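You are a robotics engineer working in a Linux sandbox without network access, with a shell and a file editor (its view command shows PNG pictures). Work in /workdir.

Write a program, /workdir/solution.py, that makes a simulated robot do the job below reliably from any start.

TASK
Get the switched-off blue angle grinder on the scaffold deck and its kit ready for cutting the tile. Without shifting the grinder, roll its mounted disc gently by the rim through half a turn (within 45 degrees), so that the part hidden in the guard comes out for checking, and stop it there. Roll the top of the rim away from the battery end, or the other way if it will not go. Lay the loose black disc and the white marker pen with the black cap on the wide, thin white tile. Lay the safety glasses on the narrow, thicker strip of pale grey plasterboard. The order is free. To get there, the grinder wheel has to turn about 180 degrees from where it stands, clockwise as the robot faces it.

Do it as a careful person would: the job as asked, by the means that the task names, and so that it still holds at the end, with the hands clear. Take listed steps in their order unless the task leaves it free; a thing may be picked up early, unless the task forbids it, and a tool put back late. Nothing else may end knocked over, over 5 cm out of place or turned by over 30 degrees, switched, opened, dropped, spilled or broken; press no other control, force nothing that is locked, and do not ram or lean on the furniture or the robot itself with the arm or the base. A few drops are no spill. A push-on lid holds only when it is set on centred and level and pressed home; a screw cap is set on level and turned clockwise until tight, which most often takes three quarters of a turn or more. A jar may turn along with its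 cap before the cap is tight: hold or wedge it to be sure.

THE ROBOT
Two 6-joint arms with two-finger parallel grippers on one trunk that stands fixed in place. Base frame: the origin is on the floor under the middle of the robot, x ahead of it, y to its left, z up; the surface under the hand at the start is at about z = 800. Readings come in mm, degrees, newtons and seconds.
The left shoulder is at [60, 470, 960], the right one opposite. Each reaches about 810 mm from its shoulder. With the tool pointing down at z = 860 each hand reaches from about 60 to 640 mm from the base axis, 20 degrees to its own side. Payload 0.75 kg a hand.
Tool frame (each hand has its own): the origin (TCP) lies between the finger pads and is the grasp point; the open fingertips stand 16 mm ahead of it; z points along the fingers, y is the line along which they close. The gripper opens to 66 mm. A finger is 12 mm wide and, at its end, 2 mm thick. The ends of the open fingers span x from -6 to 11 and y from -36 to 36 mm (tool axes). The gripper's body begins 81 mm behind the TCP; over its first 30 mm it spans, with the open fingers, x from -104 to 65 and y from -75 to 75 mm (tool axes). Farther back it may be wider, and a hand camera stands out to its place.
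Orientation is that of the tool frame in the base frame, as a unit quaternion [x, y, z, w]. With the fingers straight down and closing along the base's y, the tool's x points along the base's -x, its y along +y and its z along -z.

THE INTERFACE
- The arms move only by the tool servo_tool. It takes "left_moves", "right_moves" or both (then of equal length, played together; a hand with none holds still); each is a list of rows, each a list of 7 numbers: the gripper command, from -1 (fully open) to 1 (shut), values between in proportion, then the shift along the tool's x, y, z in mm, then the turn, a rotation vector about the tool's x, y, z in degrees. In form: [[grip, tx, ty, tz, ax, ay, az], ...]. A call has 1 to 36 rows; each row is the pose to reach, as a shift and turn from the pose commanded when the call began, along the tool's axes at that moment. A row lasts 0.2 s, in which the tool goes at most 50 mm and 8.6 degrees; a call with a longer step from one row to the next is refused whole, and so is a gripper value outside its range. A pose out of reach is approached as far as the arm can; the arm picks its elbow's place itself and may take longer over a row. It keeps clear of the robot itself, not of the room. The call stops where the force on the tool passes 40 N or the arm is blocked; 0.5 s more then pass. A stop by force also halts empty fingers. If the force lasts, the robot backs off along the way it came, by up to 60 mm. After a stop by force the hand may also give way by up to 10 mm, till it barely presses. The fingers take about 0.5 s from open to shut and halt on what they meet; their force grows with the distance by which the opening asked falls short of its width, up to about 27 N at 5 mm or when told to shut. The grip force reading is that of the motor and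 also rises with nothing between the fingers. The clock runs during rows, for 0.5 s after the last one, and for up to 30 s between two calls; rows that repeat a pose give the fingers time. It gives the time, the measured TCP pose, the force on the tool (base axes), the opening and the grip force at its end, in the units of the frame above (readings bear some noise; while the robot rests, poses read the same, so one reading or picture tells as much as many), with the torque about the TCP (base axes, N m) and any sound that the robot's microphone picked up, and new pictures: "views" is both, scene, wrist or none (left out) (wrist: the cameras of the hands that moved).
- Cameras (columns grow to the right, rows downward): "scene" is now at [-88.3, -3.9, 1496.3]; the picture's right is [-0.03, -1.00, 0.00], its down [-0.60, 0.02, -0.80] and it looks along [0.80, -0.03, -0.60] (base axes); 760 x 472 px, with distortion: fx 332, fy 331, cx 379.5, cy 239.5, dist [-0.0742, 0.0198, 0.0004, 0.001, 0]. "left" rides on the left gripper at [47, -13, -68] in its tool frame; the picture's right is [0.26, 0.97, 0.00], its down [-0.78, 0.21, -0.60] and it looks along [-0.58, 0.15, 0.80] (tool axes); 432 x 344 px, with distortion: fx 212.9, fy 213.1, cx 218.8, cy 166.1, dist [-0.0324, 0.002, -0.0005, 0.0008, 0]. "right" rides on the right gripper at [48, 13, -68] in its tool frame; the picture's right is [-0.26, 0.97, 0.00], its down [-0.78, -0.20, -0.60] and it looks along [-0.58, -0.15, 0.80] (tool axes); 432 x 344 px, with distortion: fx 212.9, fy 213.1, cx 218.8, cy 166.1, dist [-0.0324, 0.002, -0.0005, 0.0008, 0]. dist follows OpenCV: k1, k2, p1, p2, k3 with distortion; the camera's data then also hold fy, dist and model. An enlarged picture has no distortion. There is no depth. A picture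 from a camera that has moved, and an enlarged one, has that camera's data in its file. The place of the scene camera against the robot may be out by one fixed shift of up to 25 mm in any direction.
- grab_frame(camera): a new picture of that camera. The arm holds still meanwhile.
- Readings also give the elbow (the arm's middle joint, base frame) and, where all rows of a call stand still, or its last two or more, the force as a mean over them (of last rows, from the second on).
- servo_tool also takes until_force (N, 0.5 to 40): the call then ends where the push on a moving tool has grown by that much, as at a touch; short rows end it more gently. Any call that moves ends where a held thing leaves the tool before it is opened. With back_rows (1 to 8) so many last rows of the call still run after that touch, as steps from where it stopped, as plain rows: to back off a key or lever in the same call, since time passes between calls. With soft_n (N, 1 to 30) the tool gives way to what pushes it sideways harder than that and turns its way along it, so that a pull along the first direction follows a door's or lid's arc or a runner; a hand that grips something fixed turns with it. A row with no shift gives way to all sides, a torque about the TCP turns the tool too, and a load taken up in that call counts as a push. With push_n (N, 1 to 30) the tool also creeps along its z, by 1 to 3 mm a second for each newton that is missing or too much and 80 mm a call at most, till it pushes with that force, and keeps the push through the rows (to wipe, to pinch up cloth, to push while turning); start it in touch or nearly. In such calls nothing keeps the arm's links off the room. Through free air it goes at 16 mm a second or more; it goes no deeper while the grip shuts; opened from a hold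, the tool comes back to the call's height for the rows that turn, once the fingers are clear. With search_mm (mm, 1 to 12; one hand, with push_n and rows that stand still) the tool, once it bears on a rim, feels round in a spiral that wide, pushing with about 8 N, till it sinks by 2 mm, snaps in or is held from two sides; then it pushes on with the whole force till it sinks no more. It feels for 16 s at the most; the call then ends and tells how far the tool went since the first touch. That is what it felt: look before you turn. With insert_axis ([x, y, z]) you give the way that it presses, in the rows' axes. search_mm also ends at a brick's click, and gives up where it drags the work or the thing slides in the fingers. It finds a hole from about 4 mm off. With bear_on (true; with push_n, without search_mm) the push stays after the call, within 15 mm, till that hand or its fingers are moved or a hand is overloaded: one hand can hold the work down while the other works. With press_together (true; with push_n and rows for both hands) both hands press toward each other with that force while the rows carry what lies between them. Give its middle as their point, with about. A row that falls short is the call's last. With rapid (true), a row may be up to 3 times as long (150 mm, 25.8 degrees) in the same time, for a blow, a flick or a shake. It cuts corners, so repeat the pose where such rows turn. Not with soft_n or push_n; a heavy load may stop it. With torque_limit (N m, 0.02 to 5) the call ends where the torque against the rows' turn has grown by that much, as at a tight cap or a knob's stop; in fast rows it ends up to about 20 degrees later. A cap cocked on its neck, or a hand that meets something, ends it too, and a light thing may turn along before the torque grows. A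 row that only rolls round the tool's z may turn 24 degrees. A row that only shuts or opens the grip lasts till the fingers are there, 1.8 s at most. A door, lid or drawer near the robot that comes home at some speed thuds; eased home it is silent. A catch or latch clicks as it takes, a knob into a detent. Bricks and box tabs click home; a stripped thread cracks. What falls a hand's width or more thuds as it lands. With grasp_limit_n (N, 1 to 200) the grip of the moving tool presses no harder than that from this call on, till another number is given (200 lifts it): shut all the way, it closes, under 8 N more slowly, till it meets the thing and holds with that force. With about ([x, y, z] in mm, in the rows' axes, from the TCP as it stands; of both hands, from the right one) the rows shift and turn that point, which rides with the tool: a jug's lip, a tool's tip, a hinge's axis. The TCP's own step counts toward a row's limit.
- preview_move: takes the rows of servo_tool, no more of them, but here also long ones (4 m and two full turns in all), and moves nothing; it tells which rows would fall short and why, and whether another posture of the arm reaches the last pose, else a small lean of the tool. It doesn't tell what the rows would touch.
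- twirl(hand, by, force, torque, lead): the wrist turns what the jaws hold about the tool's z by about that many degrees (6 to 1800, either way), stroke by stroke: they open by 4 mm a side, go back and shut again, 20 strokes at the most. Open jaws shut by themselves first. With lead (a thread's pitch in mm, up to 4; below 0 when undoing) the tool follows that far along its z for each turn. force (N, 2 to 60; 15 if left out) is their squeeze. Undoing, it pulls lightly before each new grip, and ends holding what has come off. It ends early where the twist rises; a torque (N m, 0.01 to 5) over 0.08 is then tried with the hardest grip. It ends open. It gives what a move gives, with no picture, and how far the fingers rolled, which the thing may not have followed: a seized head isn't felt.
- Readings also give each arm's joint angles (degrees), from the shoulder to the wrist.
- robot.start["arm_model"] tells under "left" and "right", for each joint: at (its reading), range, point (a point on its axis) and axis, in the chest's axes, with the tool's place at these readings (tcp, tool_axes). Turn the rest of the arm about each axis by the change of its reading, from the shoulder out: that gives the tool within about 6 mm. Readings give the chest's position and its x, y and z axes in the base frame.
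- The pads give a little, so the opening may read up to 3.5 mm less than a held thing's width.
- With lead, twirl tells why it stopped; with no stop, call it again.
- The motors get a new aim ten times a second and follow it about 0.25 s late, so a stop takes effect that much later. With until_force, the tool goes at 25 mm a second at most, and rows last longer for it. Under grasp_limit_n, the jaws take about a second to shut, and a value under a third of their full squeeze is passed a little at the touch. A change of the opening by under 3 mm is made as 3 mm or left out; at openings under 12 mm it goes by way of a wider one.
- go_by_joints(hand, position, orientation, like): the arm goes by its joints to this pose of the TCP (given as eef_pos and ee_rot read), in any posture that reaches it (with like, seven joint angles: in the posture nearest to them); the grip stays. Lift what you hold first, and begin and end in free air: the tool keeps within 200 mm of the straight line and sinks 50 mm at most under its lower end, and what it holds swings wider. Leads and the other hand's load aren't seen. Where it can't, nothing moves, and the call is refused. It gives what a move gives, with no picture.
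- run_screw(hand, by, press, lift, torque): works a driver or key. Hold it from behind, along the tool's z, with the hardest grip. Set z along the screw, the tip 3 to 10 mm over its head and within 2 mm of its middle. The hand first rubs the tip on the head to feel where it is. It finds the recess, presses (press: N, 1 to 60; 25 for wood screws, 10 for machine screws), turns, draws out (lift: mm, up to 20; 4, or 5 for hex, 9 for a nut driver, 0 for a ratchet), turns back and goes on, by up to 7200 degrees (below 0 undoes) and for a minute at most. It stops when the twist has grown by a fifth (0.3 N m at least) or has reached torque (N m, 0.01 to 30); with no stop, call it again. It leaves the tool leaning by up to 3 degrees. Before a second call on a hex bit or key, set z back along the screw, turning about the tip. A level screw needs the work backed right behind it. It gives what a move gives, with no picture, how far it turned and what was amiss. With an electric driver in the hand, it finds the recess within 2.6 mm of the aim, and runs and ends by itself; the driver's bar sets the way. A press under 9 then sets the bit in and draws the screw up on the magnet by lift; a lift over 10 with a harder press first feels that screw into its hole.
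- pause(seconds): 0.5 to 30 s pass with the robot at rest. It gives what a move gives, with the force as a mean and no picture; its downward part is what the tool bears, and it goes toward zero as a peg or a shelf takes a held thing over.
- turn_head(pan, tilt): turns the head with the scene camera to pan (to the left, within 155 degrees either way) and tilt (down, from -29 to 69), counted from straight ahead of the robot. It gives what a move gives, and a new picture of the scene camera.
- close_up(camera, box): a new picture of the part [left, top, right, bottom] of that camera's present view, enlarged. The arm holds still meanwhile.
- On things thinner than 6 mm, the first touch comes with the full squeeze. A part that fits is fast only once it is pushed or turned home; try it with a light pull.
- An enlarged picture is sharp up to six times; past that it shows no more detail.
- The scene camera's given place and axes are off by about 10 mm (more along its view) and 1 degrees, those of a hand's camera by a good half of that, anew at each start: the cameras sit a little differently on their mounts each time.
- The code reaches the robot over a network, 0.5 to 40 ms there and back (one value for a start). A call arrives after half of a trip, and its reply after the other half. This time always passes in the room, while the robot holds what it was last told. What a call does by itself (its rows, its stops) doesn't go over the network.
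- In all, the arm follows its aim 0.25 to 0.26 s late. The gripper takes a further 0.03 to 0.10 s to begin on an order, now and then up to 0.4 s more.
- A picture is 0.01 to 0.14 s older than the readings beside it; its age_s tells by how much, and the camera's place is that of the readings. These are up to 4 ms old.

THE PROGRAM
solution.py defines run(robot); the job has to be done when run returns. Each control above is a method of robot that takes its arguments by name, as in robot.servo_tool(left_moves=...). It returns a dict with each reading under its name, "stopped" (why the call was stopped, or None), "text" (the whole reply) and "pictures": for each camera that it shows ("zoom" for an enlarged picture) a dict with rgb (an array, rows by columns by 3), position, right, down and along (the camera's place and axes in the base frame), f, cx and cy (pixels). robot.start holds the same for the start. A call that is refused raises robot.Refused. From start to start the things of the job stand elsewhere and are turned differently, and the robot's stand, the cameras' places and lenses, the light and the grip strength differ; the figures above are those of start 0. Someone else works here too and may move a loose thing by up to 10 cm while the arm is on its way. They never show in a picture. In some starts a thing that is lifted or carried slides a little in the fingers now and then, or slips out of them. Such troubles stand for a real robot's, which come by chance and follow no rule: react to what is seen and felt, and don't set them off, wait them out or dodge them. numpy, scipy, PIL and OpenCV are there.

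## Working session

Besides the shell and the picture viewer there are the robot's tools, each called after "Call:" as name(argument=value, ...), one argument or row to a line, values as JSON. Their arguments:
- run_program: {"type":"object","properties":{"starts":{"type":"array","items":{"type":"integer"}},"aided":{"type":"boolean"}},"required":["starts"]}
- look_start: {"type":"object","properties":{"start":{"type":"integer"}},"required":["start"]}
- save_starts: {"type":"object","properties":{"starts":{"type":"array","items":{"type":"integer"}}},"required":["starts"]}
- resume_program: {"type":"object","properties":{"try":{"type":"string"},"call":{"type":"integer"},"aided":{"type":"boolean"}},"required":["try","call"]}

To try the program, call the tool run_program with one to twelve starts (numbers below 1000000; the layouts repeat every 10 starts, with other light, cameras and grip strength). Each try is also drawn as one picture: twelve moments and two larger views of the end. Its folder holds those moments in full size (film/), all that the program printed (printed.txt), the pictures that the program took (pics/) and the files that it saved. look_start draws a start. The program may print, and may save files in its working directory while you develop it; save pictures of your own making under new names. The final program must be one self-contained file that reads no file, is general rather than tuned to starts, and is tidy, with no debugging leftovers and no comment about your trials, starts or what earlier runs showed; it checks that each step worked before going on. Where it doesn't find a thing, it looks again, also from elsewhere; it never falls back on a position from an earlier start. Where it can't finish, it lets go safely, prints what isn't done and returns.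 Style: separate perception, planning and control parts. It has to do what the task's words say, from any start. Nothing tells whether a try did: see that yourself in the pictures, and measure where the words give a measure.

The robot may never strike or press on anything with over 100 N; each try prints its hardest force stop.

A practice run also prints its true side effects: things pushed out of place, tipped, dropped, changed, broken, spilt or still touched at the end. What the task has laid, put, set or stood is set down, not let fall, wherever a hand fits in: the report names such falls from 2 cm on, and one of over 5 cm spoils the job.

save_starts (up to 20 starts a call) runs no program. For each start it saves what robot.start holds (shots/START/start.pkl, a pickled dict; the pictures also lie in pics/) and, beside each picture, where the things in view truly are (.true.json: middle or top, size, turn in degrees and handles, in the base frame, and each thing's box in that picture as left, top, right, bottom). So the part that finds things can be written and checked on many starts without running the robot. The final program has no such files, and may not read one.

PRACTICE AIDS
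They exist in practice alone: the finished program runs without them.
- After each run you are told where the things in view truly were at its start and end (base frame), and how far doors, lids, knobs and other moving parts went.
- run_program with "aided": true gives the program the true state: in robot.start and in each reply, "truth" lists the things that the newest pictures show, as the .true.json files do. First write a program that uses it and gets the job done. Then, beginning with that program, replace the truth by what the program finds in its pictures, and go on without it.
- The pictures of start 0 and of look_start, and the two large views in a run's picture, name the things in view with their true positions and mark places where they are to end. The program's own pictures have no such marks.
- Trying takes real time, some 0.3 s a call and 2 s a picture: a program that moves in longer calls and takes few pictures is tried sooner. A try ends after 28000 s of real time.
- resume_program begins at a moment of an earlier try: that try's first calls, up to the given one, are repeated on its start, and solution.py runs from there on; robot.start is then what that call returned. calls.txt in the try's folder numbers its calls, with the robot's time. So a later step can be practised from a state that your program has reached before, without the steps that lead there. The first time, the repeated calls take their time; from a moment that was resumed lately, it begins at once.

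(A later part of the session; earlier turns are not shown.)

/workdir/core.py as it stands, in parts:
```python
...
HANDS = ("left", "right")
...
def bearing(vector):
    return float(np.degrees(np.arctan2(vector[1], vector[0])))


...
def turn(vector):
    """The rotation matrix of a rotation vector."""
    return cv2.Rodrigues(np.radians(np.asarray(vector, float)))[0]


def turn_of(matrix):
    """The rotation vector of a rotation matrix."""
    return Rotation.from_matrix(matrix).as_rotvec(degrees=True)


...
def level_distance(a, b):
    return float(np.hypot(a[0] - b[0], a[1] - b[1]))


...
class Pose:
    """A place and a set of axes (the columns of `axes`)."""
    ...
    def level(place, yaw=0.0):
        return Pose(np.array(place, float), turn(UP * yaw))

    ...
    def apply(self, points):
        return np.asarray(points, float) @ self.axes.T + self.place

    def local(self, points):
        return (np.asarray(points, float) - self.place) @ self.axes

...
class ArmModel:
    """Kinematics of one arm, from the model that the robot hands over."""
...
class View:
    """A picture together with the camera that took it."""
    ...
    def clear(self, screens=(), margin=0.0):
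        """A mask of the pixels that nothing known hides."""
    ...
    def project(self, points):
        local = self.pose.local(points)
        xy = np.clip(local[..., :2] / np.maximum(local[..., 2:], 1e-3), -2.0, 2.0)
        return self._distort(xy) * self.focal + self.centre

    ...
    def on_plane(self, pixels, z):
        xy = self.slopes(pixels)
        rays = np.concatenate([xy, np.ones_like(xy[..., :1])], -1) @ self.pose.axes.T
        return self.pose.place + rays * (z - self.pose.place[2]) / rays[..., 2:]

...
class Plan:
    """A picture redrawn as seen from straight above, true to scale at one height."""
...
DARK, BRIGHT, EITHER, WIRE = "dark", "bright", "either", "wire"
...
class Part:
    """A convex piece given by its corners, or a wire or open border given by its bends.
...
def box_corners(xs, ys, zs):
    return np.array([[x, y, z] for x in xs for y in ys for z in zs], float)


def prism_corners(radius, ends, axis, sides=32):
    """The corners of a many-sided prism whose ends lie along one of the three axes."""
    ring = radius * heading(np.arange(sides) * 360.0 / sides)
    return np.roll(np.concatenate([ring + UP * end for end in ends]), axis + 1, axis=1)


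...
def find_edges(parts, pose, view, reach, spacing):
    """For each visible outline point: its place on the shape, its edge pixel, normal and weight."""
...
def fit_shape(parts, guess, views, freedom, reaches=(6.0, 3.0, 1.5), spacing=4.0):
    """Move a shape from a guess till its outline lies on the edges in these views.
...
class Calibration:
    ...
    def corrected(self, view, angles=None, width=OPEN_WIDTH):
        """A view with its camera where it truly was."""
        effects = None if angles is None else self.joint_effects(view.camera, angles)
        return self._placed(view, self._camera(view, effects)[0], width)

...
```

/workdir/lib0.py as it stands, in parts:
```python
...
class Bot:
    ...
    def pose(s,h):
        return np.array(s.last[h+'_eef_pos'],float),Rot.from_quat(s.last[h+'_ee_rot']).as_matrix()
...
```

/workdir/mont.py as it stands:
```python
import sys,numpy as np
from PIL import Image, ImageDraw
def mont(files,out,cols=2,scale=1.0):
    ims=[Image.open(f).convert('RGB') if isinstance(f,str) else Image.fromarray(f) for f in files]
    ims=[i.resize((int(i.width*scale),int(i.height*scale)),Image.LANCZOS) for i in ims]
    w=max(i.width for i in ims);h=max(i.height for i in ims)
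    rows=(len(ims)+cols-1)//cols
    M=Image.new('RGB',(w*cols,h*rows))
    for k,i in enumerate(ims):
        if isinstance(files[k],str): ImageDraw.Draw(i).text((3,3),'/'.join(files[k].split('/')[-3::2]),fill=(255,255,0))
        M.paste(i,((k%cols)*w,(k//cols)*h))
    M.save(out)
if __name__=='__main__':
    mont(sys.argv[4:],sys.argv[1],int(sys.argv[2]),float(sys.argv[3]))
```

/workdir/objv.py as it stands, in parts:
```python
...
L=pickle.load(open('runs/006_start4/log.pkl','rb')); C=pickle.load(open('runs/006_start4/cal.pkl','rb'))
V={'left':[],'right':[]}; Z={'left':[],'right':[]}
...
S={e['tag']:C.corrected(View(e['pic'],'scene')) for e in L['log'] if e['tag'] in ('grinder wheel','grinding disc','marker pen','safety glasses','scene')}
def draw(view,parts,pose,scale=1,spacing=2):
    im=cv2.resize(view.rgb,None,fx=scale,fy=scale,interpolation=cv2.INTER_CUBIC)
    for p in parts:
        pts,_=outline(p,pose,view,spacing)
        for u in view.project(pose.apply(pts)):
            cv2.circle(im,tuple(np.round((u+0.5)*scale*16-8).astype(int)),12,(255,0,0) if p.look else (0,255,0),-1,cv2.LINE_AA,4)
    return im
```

View /workdir/tmp/m1.png

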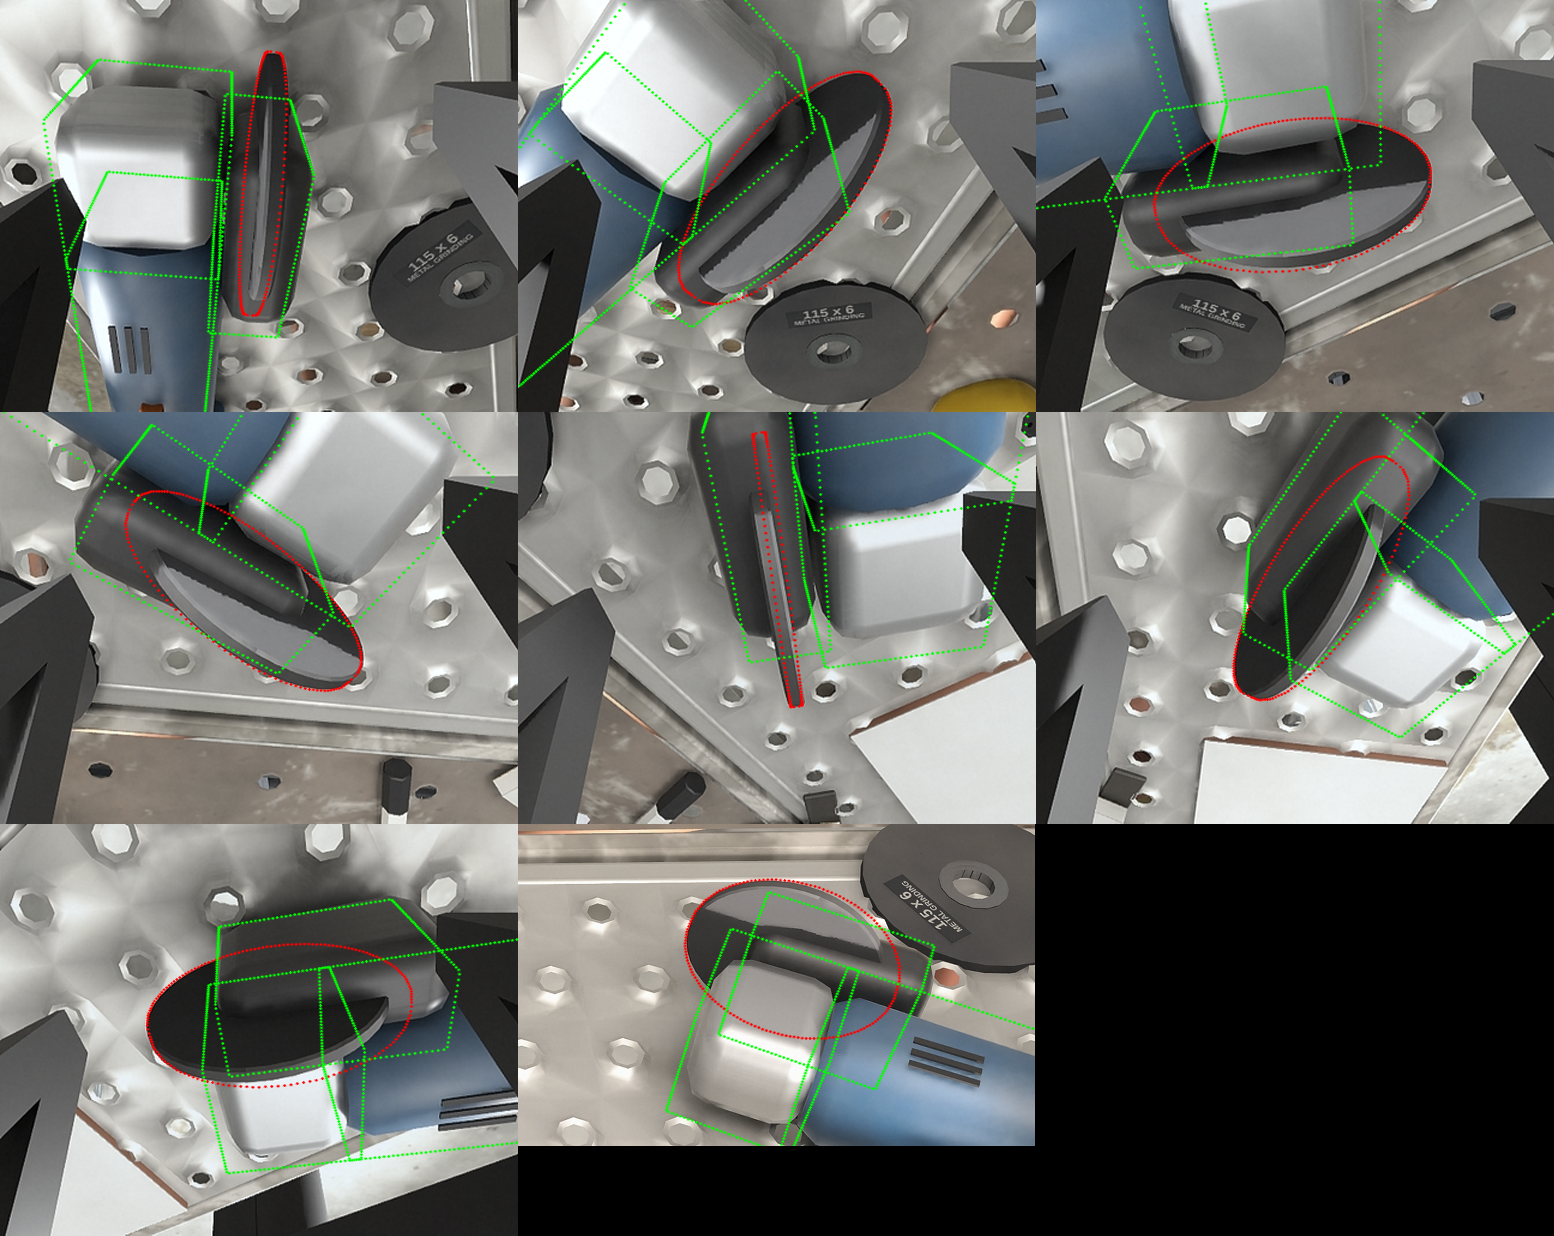

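```bash
cd /workdir && export OMP_NUM_THREADS=1 && cat > t8.py <<'E'
from objv import *
def rounded(xs,ys,zs,r):
    out=[]
    for k in range(3):
        b=[np.add(v,[r,-r]) if i!=k else v for i,v in enumerate((xs,ys,zs))]
        out.append(box_corners(*b))
    return np.concatenate(out)
def model(r,t):
    return [Part(prism_corners(r,(-t/2,t/2),0),DARK),Part(rounded((-13,13),(-62,16),(-50,24),4)),Part(rounded((-68,-14),(-24,28),(-50,21),5)),Part(rounded((-72,-13),(-200,-25),(-50,21),10))]
g=Pose.level([432,-245,851],-23.4)
for r,t in ((45,4),(46,4),(47,4),(48,4),(49,4),(47,3),(47,5),(47,3.5)):
    f=fit_shape(model(r,t),g,Z['right'],np.r_[1,0.01,4,8,8,5])
    ms=[]
    for v in Z['right']:
        e=find_edges(model(r,t),f.pose,v,1.5,2); ms.append((((v.project(f.pose.apply(e[:, :3])) - e[:, 3:5]) * e[:, 5:7]).sum(1) * e[:, 7]))
    ms=np.concatenate(ms)
    print(r,t,f.pose.place,turn_of(f.pose.axes),round(f.support,2),f.count,'rms',np.sqrt(np.mean(ms**2)).round(3),ms.mean().round(3))
f=fit_shape(model(47,4),g,Z['right'],np.r_[1,0.01,4,8,8,5])
mont([draw(v,model(47,4),f.pose,1.2,3) for v in Z['right']]+[draw(S['grinder wheel'],model(47,4),f.pose,0.68,3)],'tmp/m1.png',3)
E
python3 t8.py
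```

```text
45 4 [ 433.68 -244.09  850.6 ] [  0.97   0.2  -22.47] 0.99 163 rms 0.328 -0.101
46 4 [ 432.81 -244.84  850.32] [  0.91   0.19 -23.29] 0.99 165 rms 0.298 -0.08
47 4 [ 432.06 -245.63  849.95] [  0.8    0.16 -23.91] 0.98 169 rms 0.342 -0.058
48 4 [ 431.35 -246.44  849.56] [  1.02   0.21 -24.39] 0.95 171 rms 0.434 0.004
49 4 [ 430.59 -247.18  849.09] [  1.22   0.25 -25.03] 0.93 175 rms 0.521 0.055
47 3 [ 432.37 -245.46  849.94] [  1.49   0.31 -23.5 ] 0.96 167 rms 0.473 -0.185
47 5 [ 431.82 -245.78  849.69] [  0.65   0.13 -24.12] 0.98 168 rms 0.387 0.092
47 3.5 [ 432.29 -245.57  849.98] [  0.8    0.17 -23.59] 0.98 166 rms 0.394 -0.119
```

View /workdir/tmp/m1.png

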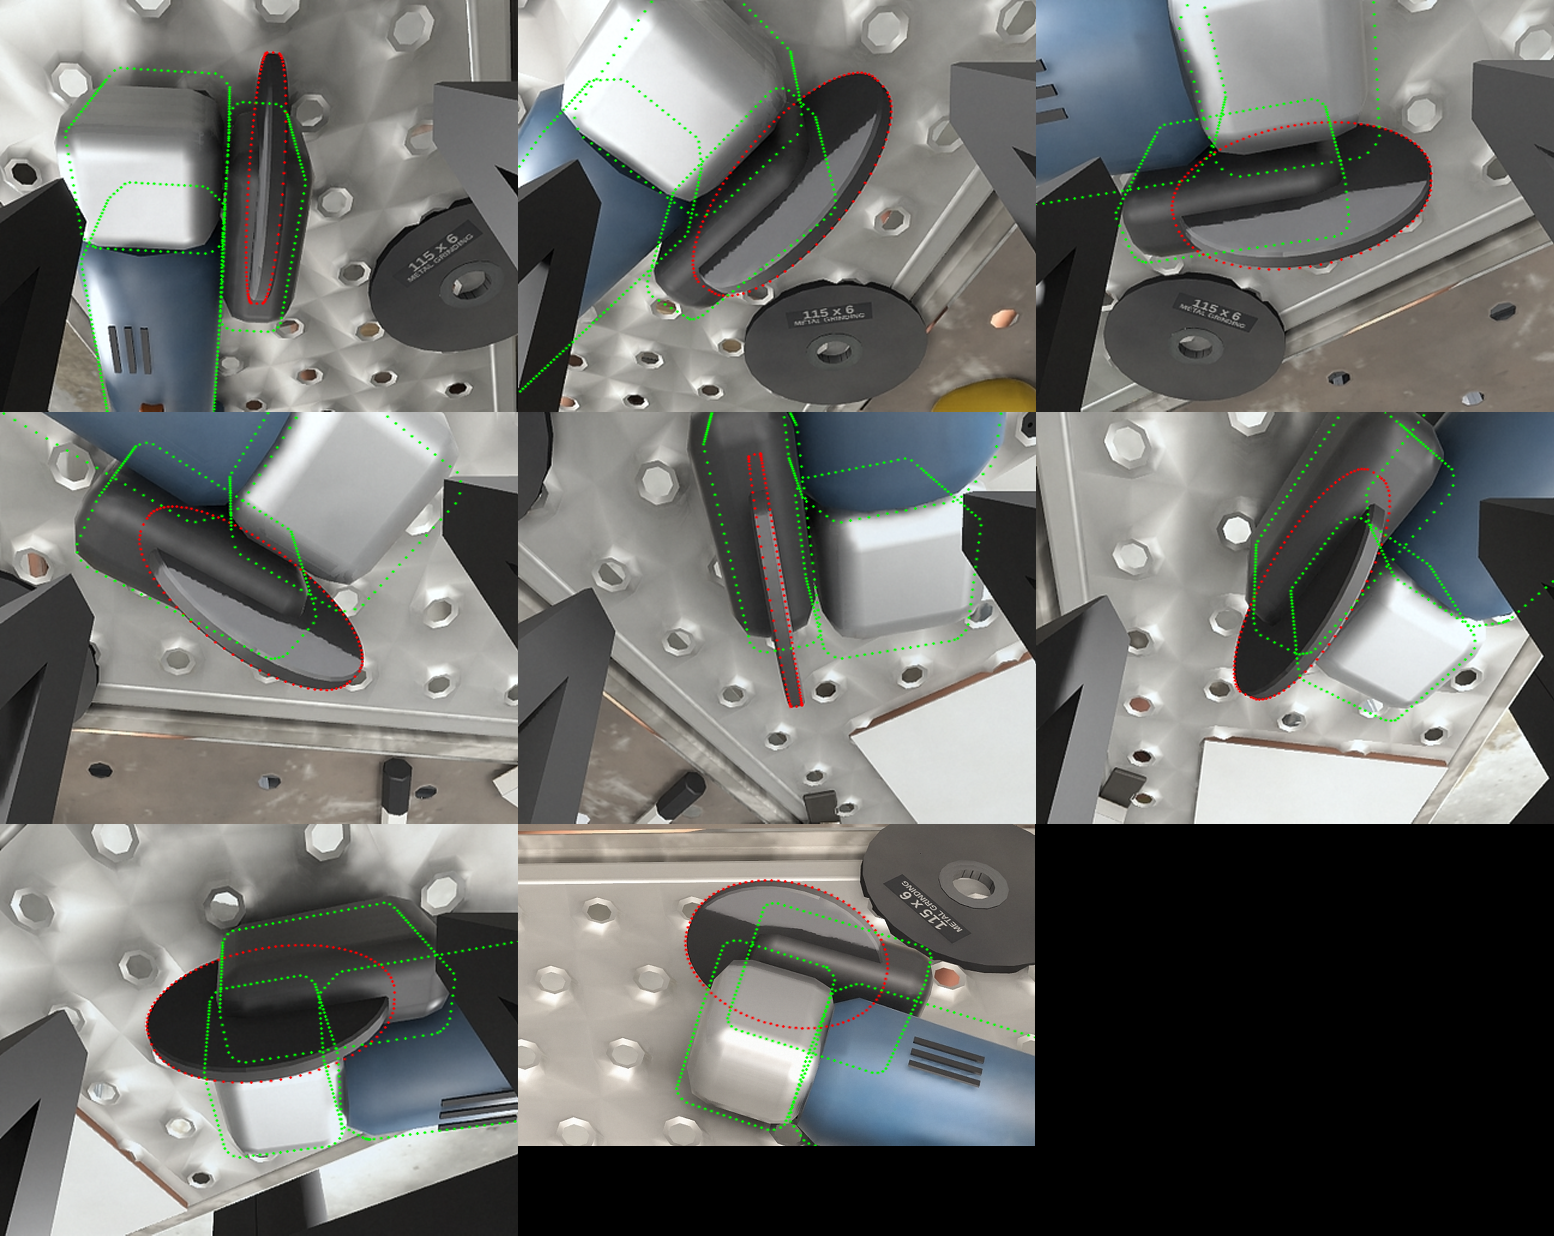

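```bash
cd /workdir && export OMP_NUM_THREADS=1 && cat > t9.py <<'E'
from objv import *
sv=S['safety glasses']
px=np.array([(487,294),(165,294),(149,278),(148,241),(220,173),(353,143),(477,140),(555,177),(568,195),(568,235),(555,255),(230,356)],float)
views=Z['left']+[sv]
def dark(P):
    out=[]
    for a,b in zip(P[:-1],P[1:]):
        pts=a+(b-a)*np.linspace(0.05,0.95,12)[:,None]
        for v in views:
            u=v.project(pts); ok=ndimage.map_coordinates(v.cl,u.T[::-1],order=0)>0
            out+=list(ndimage.map_coordinates(v.bl,u.T[::-1],order=1)[ok])
    return np.mean(out)
for v in views: v.cl=v.clear(margin=4); v.bl=cv2.GaussianBlur(v.rgb.astype(np.float32).mean(-1),(0,0),4)
zs=np.full(len(px),815.)
def P(zs): return np.array([sv.on_plane(p,z) for p,z in zip(px,zs)])
for it in range(4):
    for idx in ([list(range(12))]+[[0],[1,2,3],[4,5,6],[7,8,9,10],[11]]+[[i] for i in range(12)]):
        c=[]
        for d in np.arange(-12,12.1,1):
            z=zs.copy(); z[idx]+=d; c.append((dark(P(z)),d))
        zs[idx]+=min(c)[1]
print(zs)
Q=P(zs); I=Pose.level([0,0,0])
for reach in (3,2,1.5,1.5):
    obs=[]
    for i in range(len(Q)-1):
        for v in views:
            e=find_edges([Part(Q[i:i+2]-Q[i],WIRE,width=4.5)],Pose.level(Q[i]),v,reach,2.5)
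            if len(e): obs.append((i,v,np.linalg.norm(e[:,:3],axis=1)/np.linalg.norm(Q[i+1]-Q[i]),e))
    def res(x):
        R=Q+x.reshape(-1,3)
        return np.r_[np.concatenate([((v.project(R[i]+(R[i+1]-R[i])*t[:,None])-e[:,3:5])*e[:,5:7]).sum(1)*e[:,7] for i,v,t,e in obs]),0.3*x]
    s=least_squares(res,np.zeros(Q.size),loss='cauchy',f_scale=0.5); Q=Q+s.x.reshape(-1,3); print(np.median(abs(s.fun)))
T=L['T']['safety glasses']; print(T)
print(Q); np.save('tmp/glasses.npy',Q)
mont([draw(v,[Part(Q,WIRE)],I,1.2,3) for v in Z['left']]+[draw(sv,[Part(Q,WIRE)],I,0.68,3)],'tmp/m1.png',3)
E
python3 t9.py
```

```text
[802. 801. 803. 810. 823. 823. 822. 811. 808. 804. 802. 801.]
0.23577314718001363
0.18425773530554787
0.16096449048250383
0.1606785855862395
{'name': 'safety glasses', 'centre': [371.0, 262.0, 813.0], 'size': [143.0, 91.0, 29.0], 'yaw': 99.0, 'tilt': 0, 'foot_top_z': [798.0, 828.0]}
[[344.06 218.15 799.13]
 [343.36 323.27 802.35]
 [348.14 329.03 802.93]
 [358.22 331.19 808.36]
 [377.24 304.85 822.15]
 [387.72 266.19 823.44]
 [390.61 226.54 821.71]
 [382.74 200.54 810.91]
 [378.48 196.97 809.73]
 [364.66 195.84 805.16]
 [358.78 197.53 803.27]
 [320.97 295.38 802.75]]
```

View /workdir/tmp/m1.png

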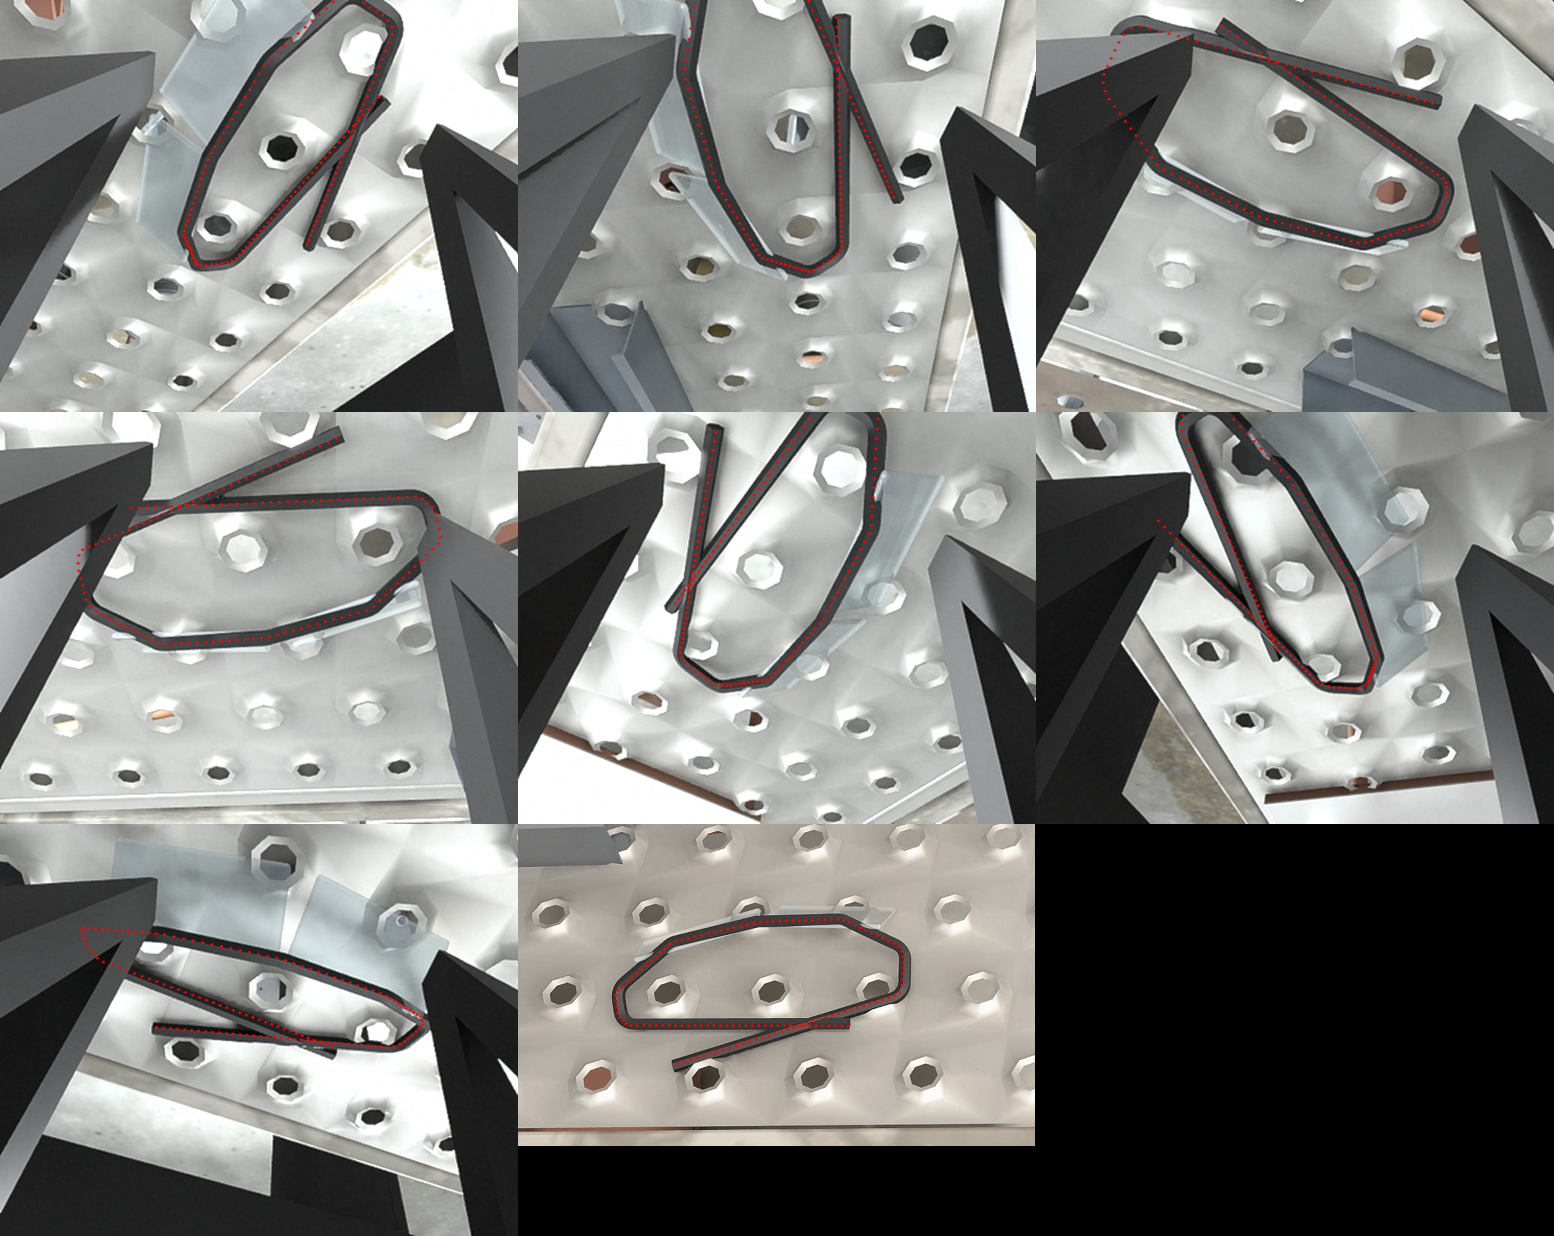

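```bash
cd /workdir && export OMP_NUM_THREADS=1 && cat > t10.py <<'E'
from objv import *
Q=np.load('tmp/glasses.npy')
def tri(obs):
    f=lambda P:np.concatenate([Z['left'][k].project(P)-(np.array(u)-[518*(k%3),412*(k//3)])/1.2 for k,u in obs])
    s=least_squares(f,[400,260,800.]); return s.x,np.abs(s.fun).max()
G=Pose.level([367,263,800],9)
for n,o in dict(a_in=[(6,(292,865)),(0,(162,95)),(4,(892,660)),(5,(1412,512))],a_out=[(6,(115,836)),(4,(945,477))],b_in=[(6,(322,876)),(0,(152,113)),(5,(1417,546)),(1,(672,172))],b_out=[(6,(447,940)),(0,(135,222)),(5,(1428,650))]).items():
    P,e=tri(o); print(n,P,G.local(P),e)
print(G.local(Q))
ims=[]
for k in (0,4,5,6):
    ims.append(cv2.resize(Z['left'][k].rgb,None,fx=2,fy=2,interpolation=cv2.INTER_CUBIC))
mont(ims,'tmp/m1.png',2)
for k in (0,4,5,6):
    v=Z['left'][k]
    for u in {0:[(162,95),(152,113),(135,222)],4:[(945,477)],5:[(1417,546),(1428,650)],6:[(115,836),(292,865),(322,876),(447,940)]}[k]:
        print(k,u,G.local(v.on_plane((np.array(u)-[518*(k%3),412*(k//3)])/1.2,800.5)))
E
python3 t10.py
```

```text
a_in [414.77 271.41 809.39] [48.5   0.83  9.39] 31.32287021564963
a_out [392.51 329.11 802.4 ] [35.54 61.31  2.4 ] 0.0010032630627847539
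b_in [411.32 267.78 811.02] [44.53 -2.21 11.02] 12.370621931000215
b_out [414.53 254.83 863.64] [ 45.67 -15.51  63.64] 64.60315881114514
[[-29.67 -40.71  -0.87]
 [-13.92  63.23   2.35]
 [ -8.3   68.17   2.93]
 [  1.99  68.73   8.36]
 [ 16.66  39.74  22.15]
 [ 20.97  -0.09  23.44]
 [ 17.62 -39.7   21.71]
 [  5.78 -64.16  10.91]
 [  1.01 -67.01   9.73]
 [-12.82 -65.97   5.16]
 [-18.37 -63.38   3.27]
 [-40.4   39.18   2.75]]
0 (162, 95) [43.94 -2.37  0.5 ]
0 (152, 113) [45.    6.59  0.5 ]
0 (135, 222) [35.21 63.34  0.5 ]
4 (945, 477) [36.39 60.94  0.5 ]
5 (1417, 546) [45.93 -9.33  0.5 ]
5 (1428, 650) [ 36.18 -64.19   0.5 ]
6 (115, 836) [34.8  61.83  0.5 ]
6 (292, 865) [44.26  3.7   0.5 ]
6 (322, 876) [43.94 -7.39  0.5 ]
6 (447, 940) [ 35.83 -61.49   0.5 ]
```

View /workdir/tmp/m1.png

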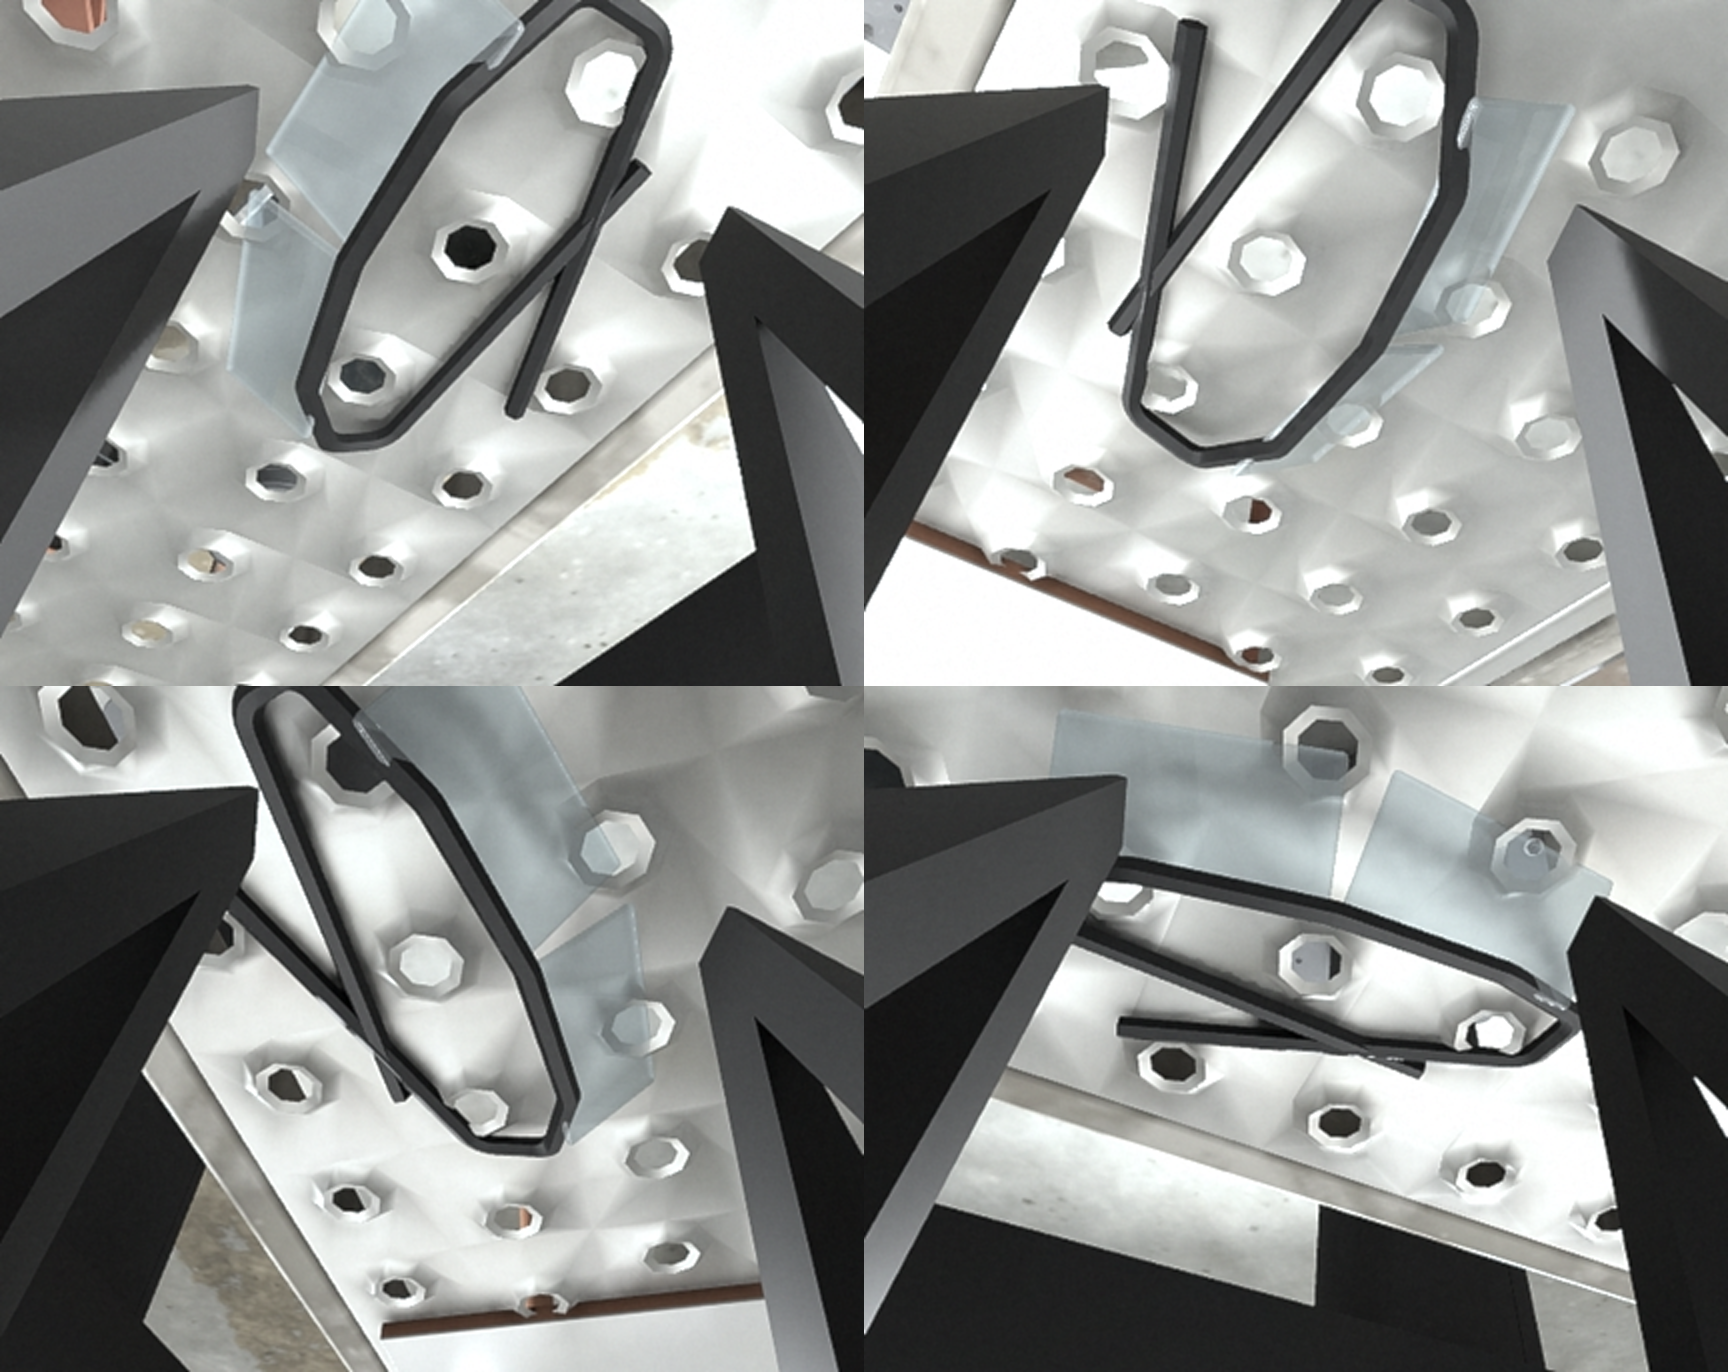

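```bash
cd /workdir && export OMP_NUM_THREADS=1 && cat > t11.py <<'E'
from core import *
import pickle,json,glob
np.set_printoptions(suppress=True,precision=0,linewidth=170)
s0=pickle.load(open('shots/0/start.pkl','rb'))
for h in HANDS:
    m=ArmModel(s0,h); print(h,m.limits.tolist(),m.points.round(0).tolist(),m.span,m.hand_length)
for s in range(10):
    T={t['name']:t for t in json.load(open(glob.glob(f'shots/{s}/pics/*scene*.true.json')[0]))['things']}
    o=f'{s} '
    for n in ('grinding disc','marker pen','wall tile','safety glasses','plasterboard strip'):
        if n not in T: o+=n+' - '; continue
        c=np.array(T[n]['centre']); 
        o+='%s(%d,%d,%d|R%d@%d L%d) '%(n.split()[1][:4],c[0],c[1],T[n]['yaw'],level_distance(c,[60,-470]),bearing(c-[60,-470,0]),level_distance(c,[60,470]))
    print(o)
E
python3 t11.py; python3 - <<'E'
import json,glob
seen={}
for s in (0,4,7):
  for f in glob.glob(f'/workdir/shots/{s}/pics/*.true.json'):
    for t in json.load(open(f))['things']:
        seen.setdefault(t['name'],(s,t['centre'],t.get('size'),t.get('yaw')))
for k,v in seen.items(): print(k,v)
E
```

```text
left [[-175.0, 175.0], [-104.0, 70.0], [2.0, 178.0], [-175.0, 175.0], [-105.0, 126.0], [-175.0, 175.0]] [[60.0, 470.0, 912.0], [60.0, 470.0, 960.0], [177.0, 357.0, 1219.0], [320.0, 220.0, 1192.0], [391.0, 151.0, 1179.0], [390.0, 152.0, 1074.0]] 605.8728121332172 199.7162737485355
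right [[-175.0, 175.0], [-104.0, 70.0], [2.0, 178.0], [-175.0, 175.0], [-105.0, 126.0], [-175.0, 175.0]] [[60.0, -470.0, 912.0], [60.0, -470.0, 960.0], [131.0, -409.0, 1251.0], [283.0, -280.0, 1264.0], [359.0, -216.0, 1271.0], [358.0, -216.0, 1166.0]] 605.8123545775086 199.71131665481556
0 disc(572,-327,30|R531@15 L947) pen(646,-134,36|R675@29 L841) tile(426,-17,87|R582@51 L609) glas(366,325,83|R851@68 L338) stri(673,128,-122|R856@44 L701) 
1 disc(522,-327,30|R483@17 L921) pen(544,-171,-101|R568@31 L803) tile(371,37,112|R594@58 L533) glas(398,261,-178|R805@65 L397) stri(623,128,-122|R821@46 L658) 
2 disc(522,-277,30|R500@22 L878) pen(560,-66,-36|R642@38 L733) tile(362,92,106|R638@61 L483) glas(373,349,118|R876@69 L335) stri(623,178,-122|R858@49 L634) 
3 disc(572,-327,30|R531@15 L947) pen(626,-63,-155|R697@35 L777) tile(407,-32,95|R558@51 L610) glas(464,259,-45|R833@61 L455) stri(673,128,-122|R856@44 L701) 
4 disc(522,-377,30|R471@11 L964) pen(636,-109,-162|R679@32 L816) tile(384,0,-2|R570@55 L570) glas(371,262,99|R795@66 L374) stri(623,78,-122|R785@44 L686) 
5 disc(572,-277,30|R547@20 L905) pen(647,-111,37|R688@31 L825) tile(412,116,-85|R683@59 L499) glas(417,320,124|R866@65 L387) stri(673,178,-122|R892@46 L678) 
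6 disc(522,-227,30|R522@27 L836) pen(574,23,43|R712@43 L681) tile(354,133,-95|R670@64 L447) glas(362,343,-54|R867@69 L327) stri(623,228,-122|R896@51 L612) 
7 disc(522,-327,30|R483@17 L921) pen(595,-166,14|R615@29 L831) tile(359,5,11|R561@57 L552) glas(333,276,122|R794@69 L334) stri(623,128,-122|R821@46 L658) 
8 disc(572,-277,30|R547@20 L905) pen(593,-16,21|R700@40 L721) tile(413,95,6|R666@58 L515) glas(386,303,107|R838@67 L366) stri(673,178,-122|R892@46 L678) 
9 disc(522,-277,30|R500@22 L878) pen(619,-55,152|R696@36 L766) tile(369,81,-105|R631@60 L496) glas(373,295,137|R826@67 L358) stri(623,178,-122|R858@49 L634) 
grinder wheel (0, [485.0, -198.0, 851.0], None, None)
grinding disc (0, [572.0, -327.0, 803.0], [115.0, 112.0, 6.0], 30.0)
wall tile (0, [426.0, -17.0, 803.0], [170.0, 200.0, 7.0], 87.0)
marker pen (0, [646.0, -134.0, 809.0], [130.0, 19.0, 19.0], 36.0)
safety glasses (0, [366.0, 325.0, 813.0], [143.0, 91.0, 29.0], 83.0)
plasterboard strip (0, [673.0, 128.0, 810.0], [270.0, 75.0, 12.0], -122.0)
angle grinder switch (0, [394.0, -298.0, 877.0], None, None)
angle grinder (0, [396.0, -317.0, 836.0], [344.0, 106.0, 72.0], 67.0)
battery pack (0, [336.0, -423.0, 845.0], [70.0, 100.0, 50.0], 67.0)
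steel square (0, [660.0, 36.0, 802.0], [170.0, 144.0, 4.0], -22.0)
pack A catch (0, [316.0, -472.0, 844.0], None, None)
tape measure (4, [655.0, -404.0, 818.0], [79.0, 80.0, 37.0], -40.0)
```

```bash
cd /workdir && export OMP_NUM_THREADS=1 && cat > t12.py <<'E'
from objv import *
Zs=[C.corrected(View(e['pic'],'scene')) for e in L['log'] if e['tag']=='zoom']
im=Plan(S['scene'],[530,0],np.array([330,780]),1.0,800).rgb
for z in Zs:
    p=Plan(z,[530,0],np.array([330,780]),1.0,800); im[p.valid]=p.rgb[p.valid]
im=np.ascontiguousarray(im[::-1,::-1].astype(np.uint8))
for x in range(200,861,100): cv2.putText(im,str(x),(2,860-x),0,0.5,(255,0,0)); cv2.line(im,(0,860-x),(30,860-x),(255,0,0))
for y in range(-700,701,100): cv2.putText(im,str(y),(780-y,655),0,0.5,(255,0,0)); cv2.line(im,(780-y,630),(780-y,660),(255,0,0))
mont([im],'tmp/m1.png',1)
E
python3 t12.py
```

```text
(no output)
```

View /workdir/tmp/m1.png

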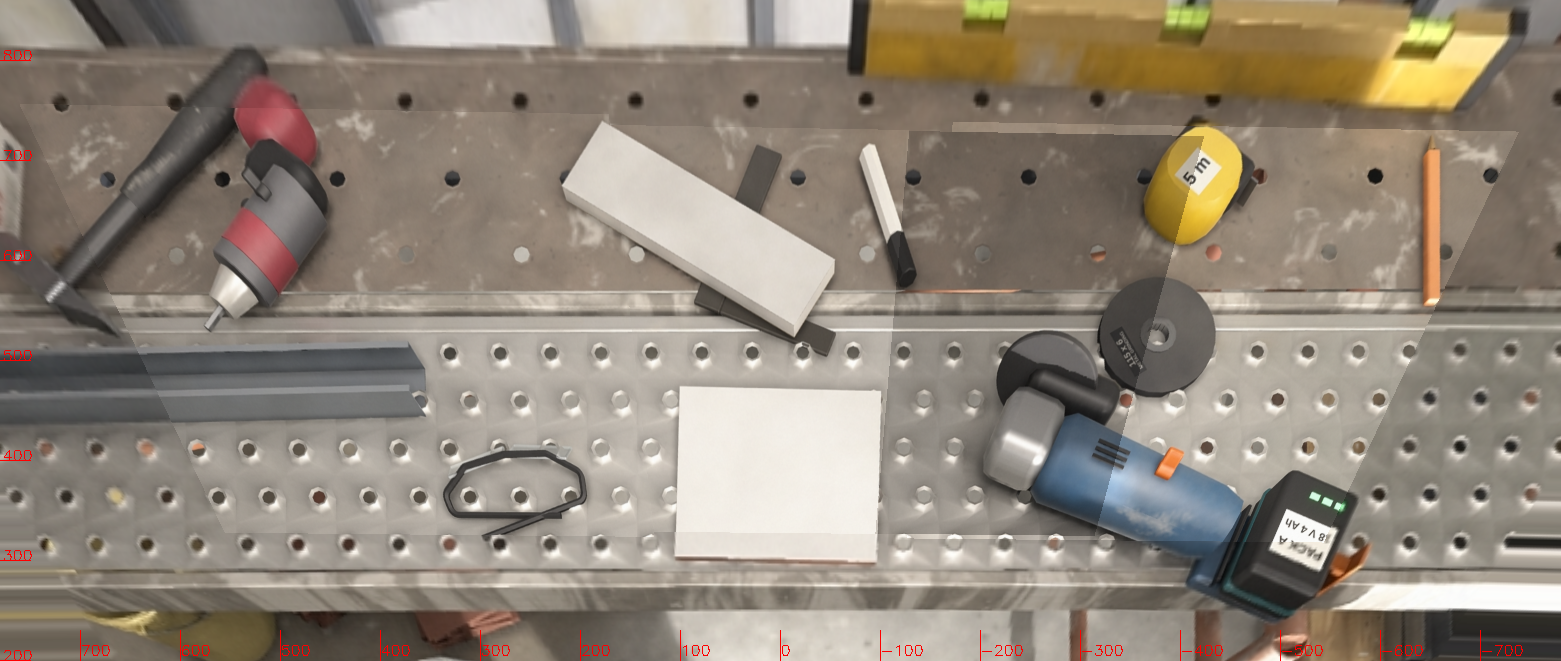

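```bash
cd /workdir && export OMP_NUM_THREADS=1 && cat > t13.py <<'E'
from objv import *
sv=S['marker pen']; print(L['T']['marker pen'])
def model(rb,rc,j,e0,e1):
    return [Part(prism_corners(rb,(e0,j),0,16),BRIGHT),Part(prism_corners(rc,(j,e1),0,16),DARK)]
g=Pose.level([630,-107,808.5],-162)
ims=[]
for a in ((8.5,9.5,22,-65,65),):
    f=fit_shape(model(*a),g,[sv],np.r_[0.01,0.01,4,8,8,0.1]); print(a,f.pose.place,f.pose.yaw,f.support)
    ims.append(draw(sv,model(*a),f.pose,1,3))
sv=S['grinding disc']
m=[Part(prism_corners(57.5,(0,6),2,48),DARK),Part(prism_corners(11,(6,6),2,24))]
f=fit_shape(m,Pose.level([517,-373,800]),[sv]+Z['right'][:3],np.r_[0.01,0.01,0.01,8,8,2]); print(f.pose.place,f.support)
ims+=[draw(sv,m,f.pose,1,3),draw(Z['right'][2],m,f.pose,1.37,3)]
Zs=[C.corrected(View(e['pic'],'scene')) for e in L['log'] if e['tag']=='zoom']
m=[Part(box_corners((-135,135),(-37.5,37.5),(0,12.5)),BRIGHT)]
f=fit_shape(m,Pose.level([617,80,804],-122),Zs+V['left'],np.r_[1,1,4,8,8,4]); print(f.pose.place,turn_of(f.pose.axes@turn([0,0,122])),f.support,f.count)
ims+=[draw(Zs[2],m,f.pose,1,5)]
mont(ims,'tmp/m1.png',2)
E
python3 t13.py
```

```text
{'name': 'marker pen', 'centre': [636.0, -109.0, 809.0], 'size': [130.0, 19.0, 19.0], 'yaw': -162.0, 'tilt': 0, 'foot_top_z': [799.0, 819.0]}
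(8.5, 9.5, 22, -65, 65) [ 633.35 -106.37  808.49] -162.16489077558109 0.8163265306122449
[ 521.13 -374.71  799.02] 0.9144542772861357
[620.76  80.44 802.98] [-1.43  0.59 -0.37] 0.9178082191780822 584
```

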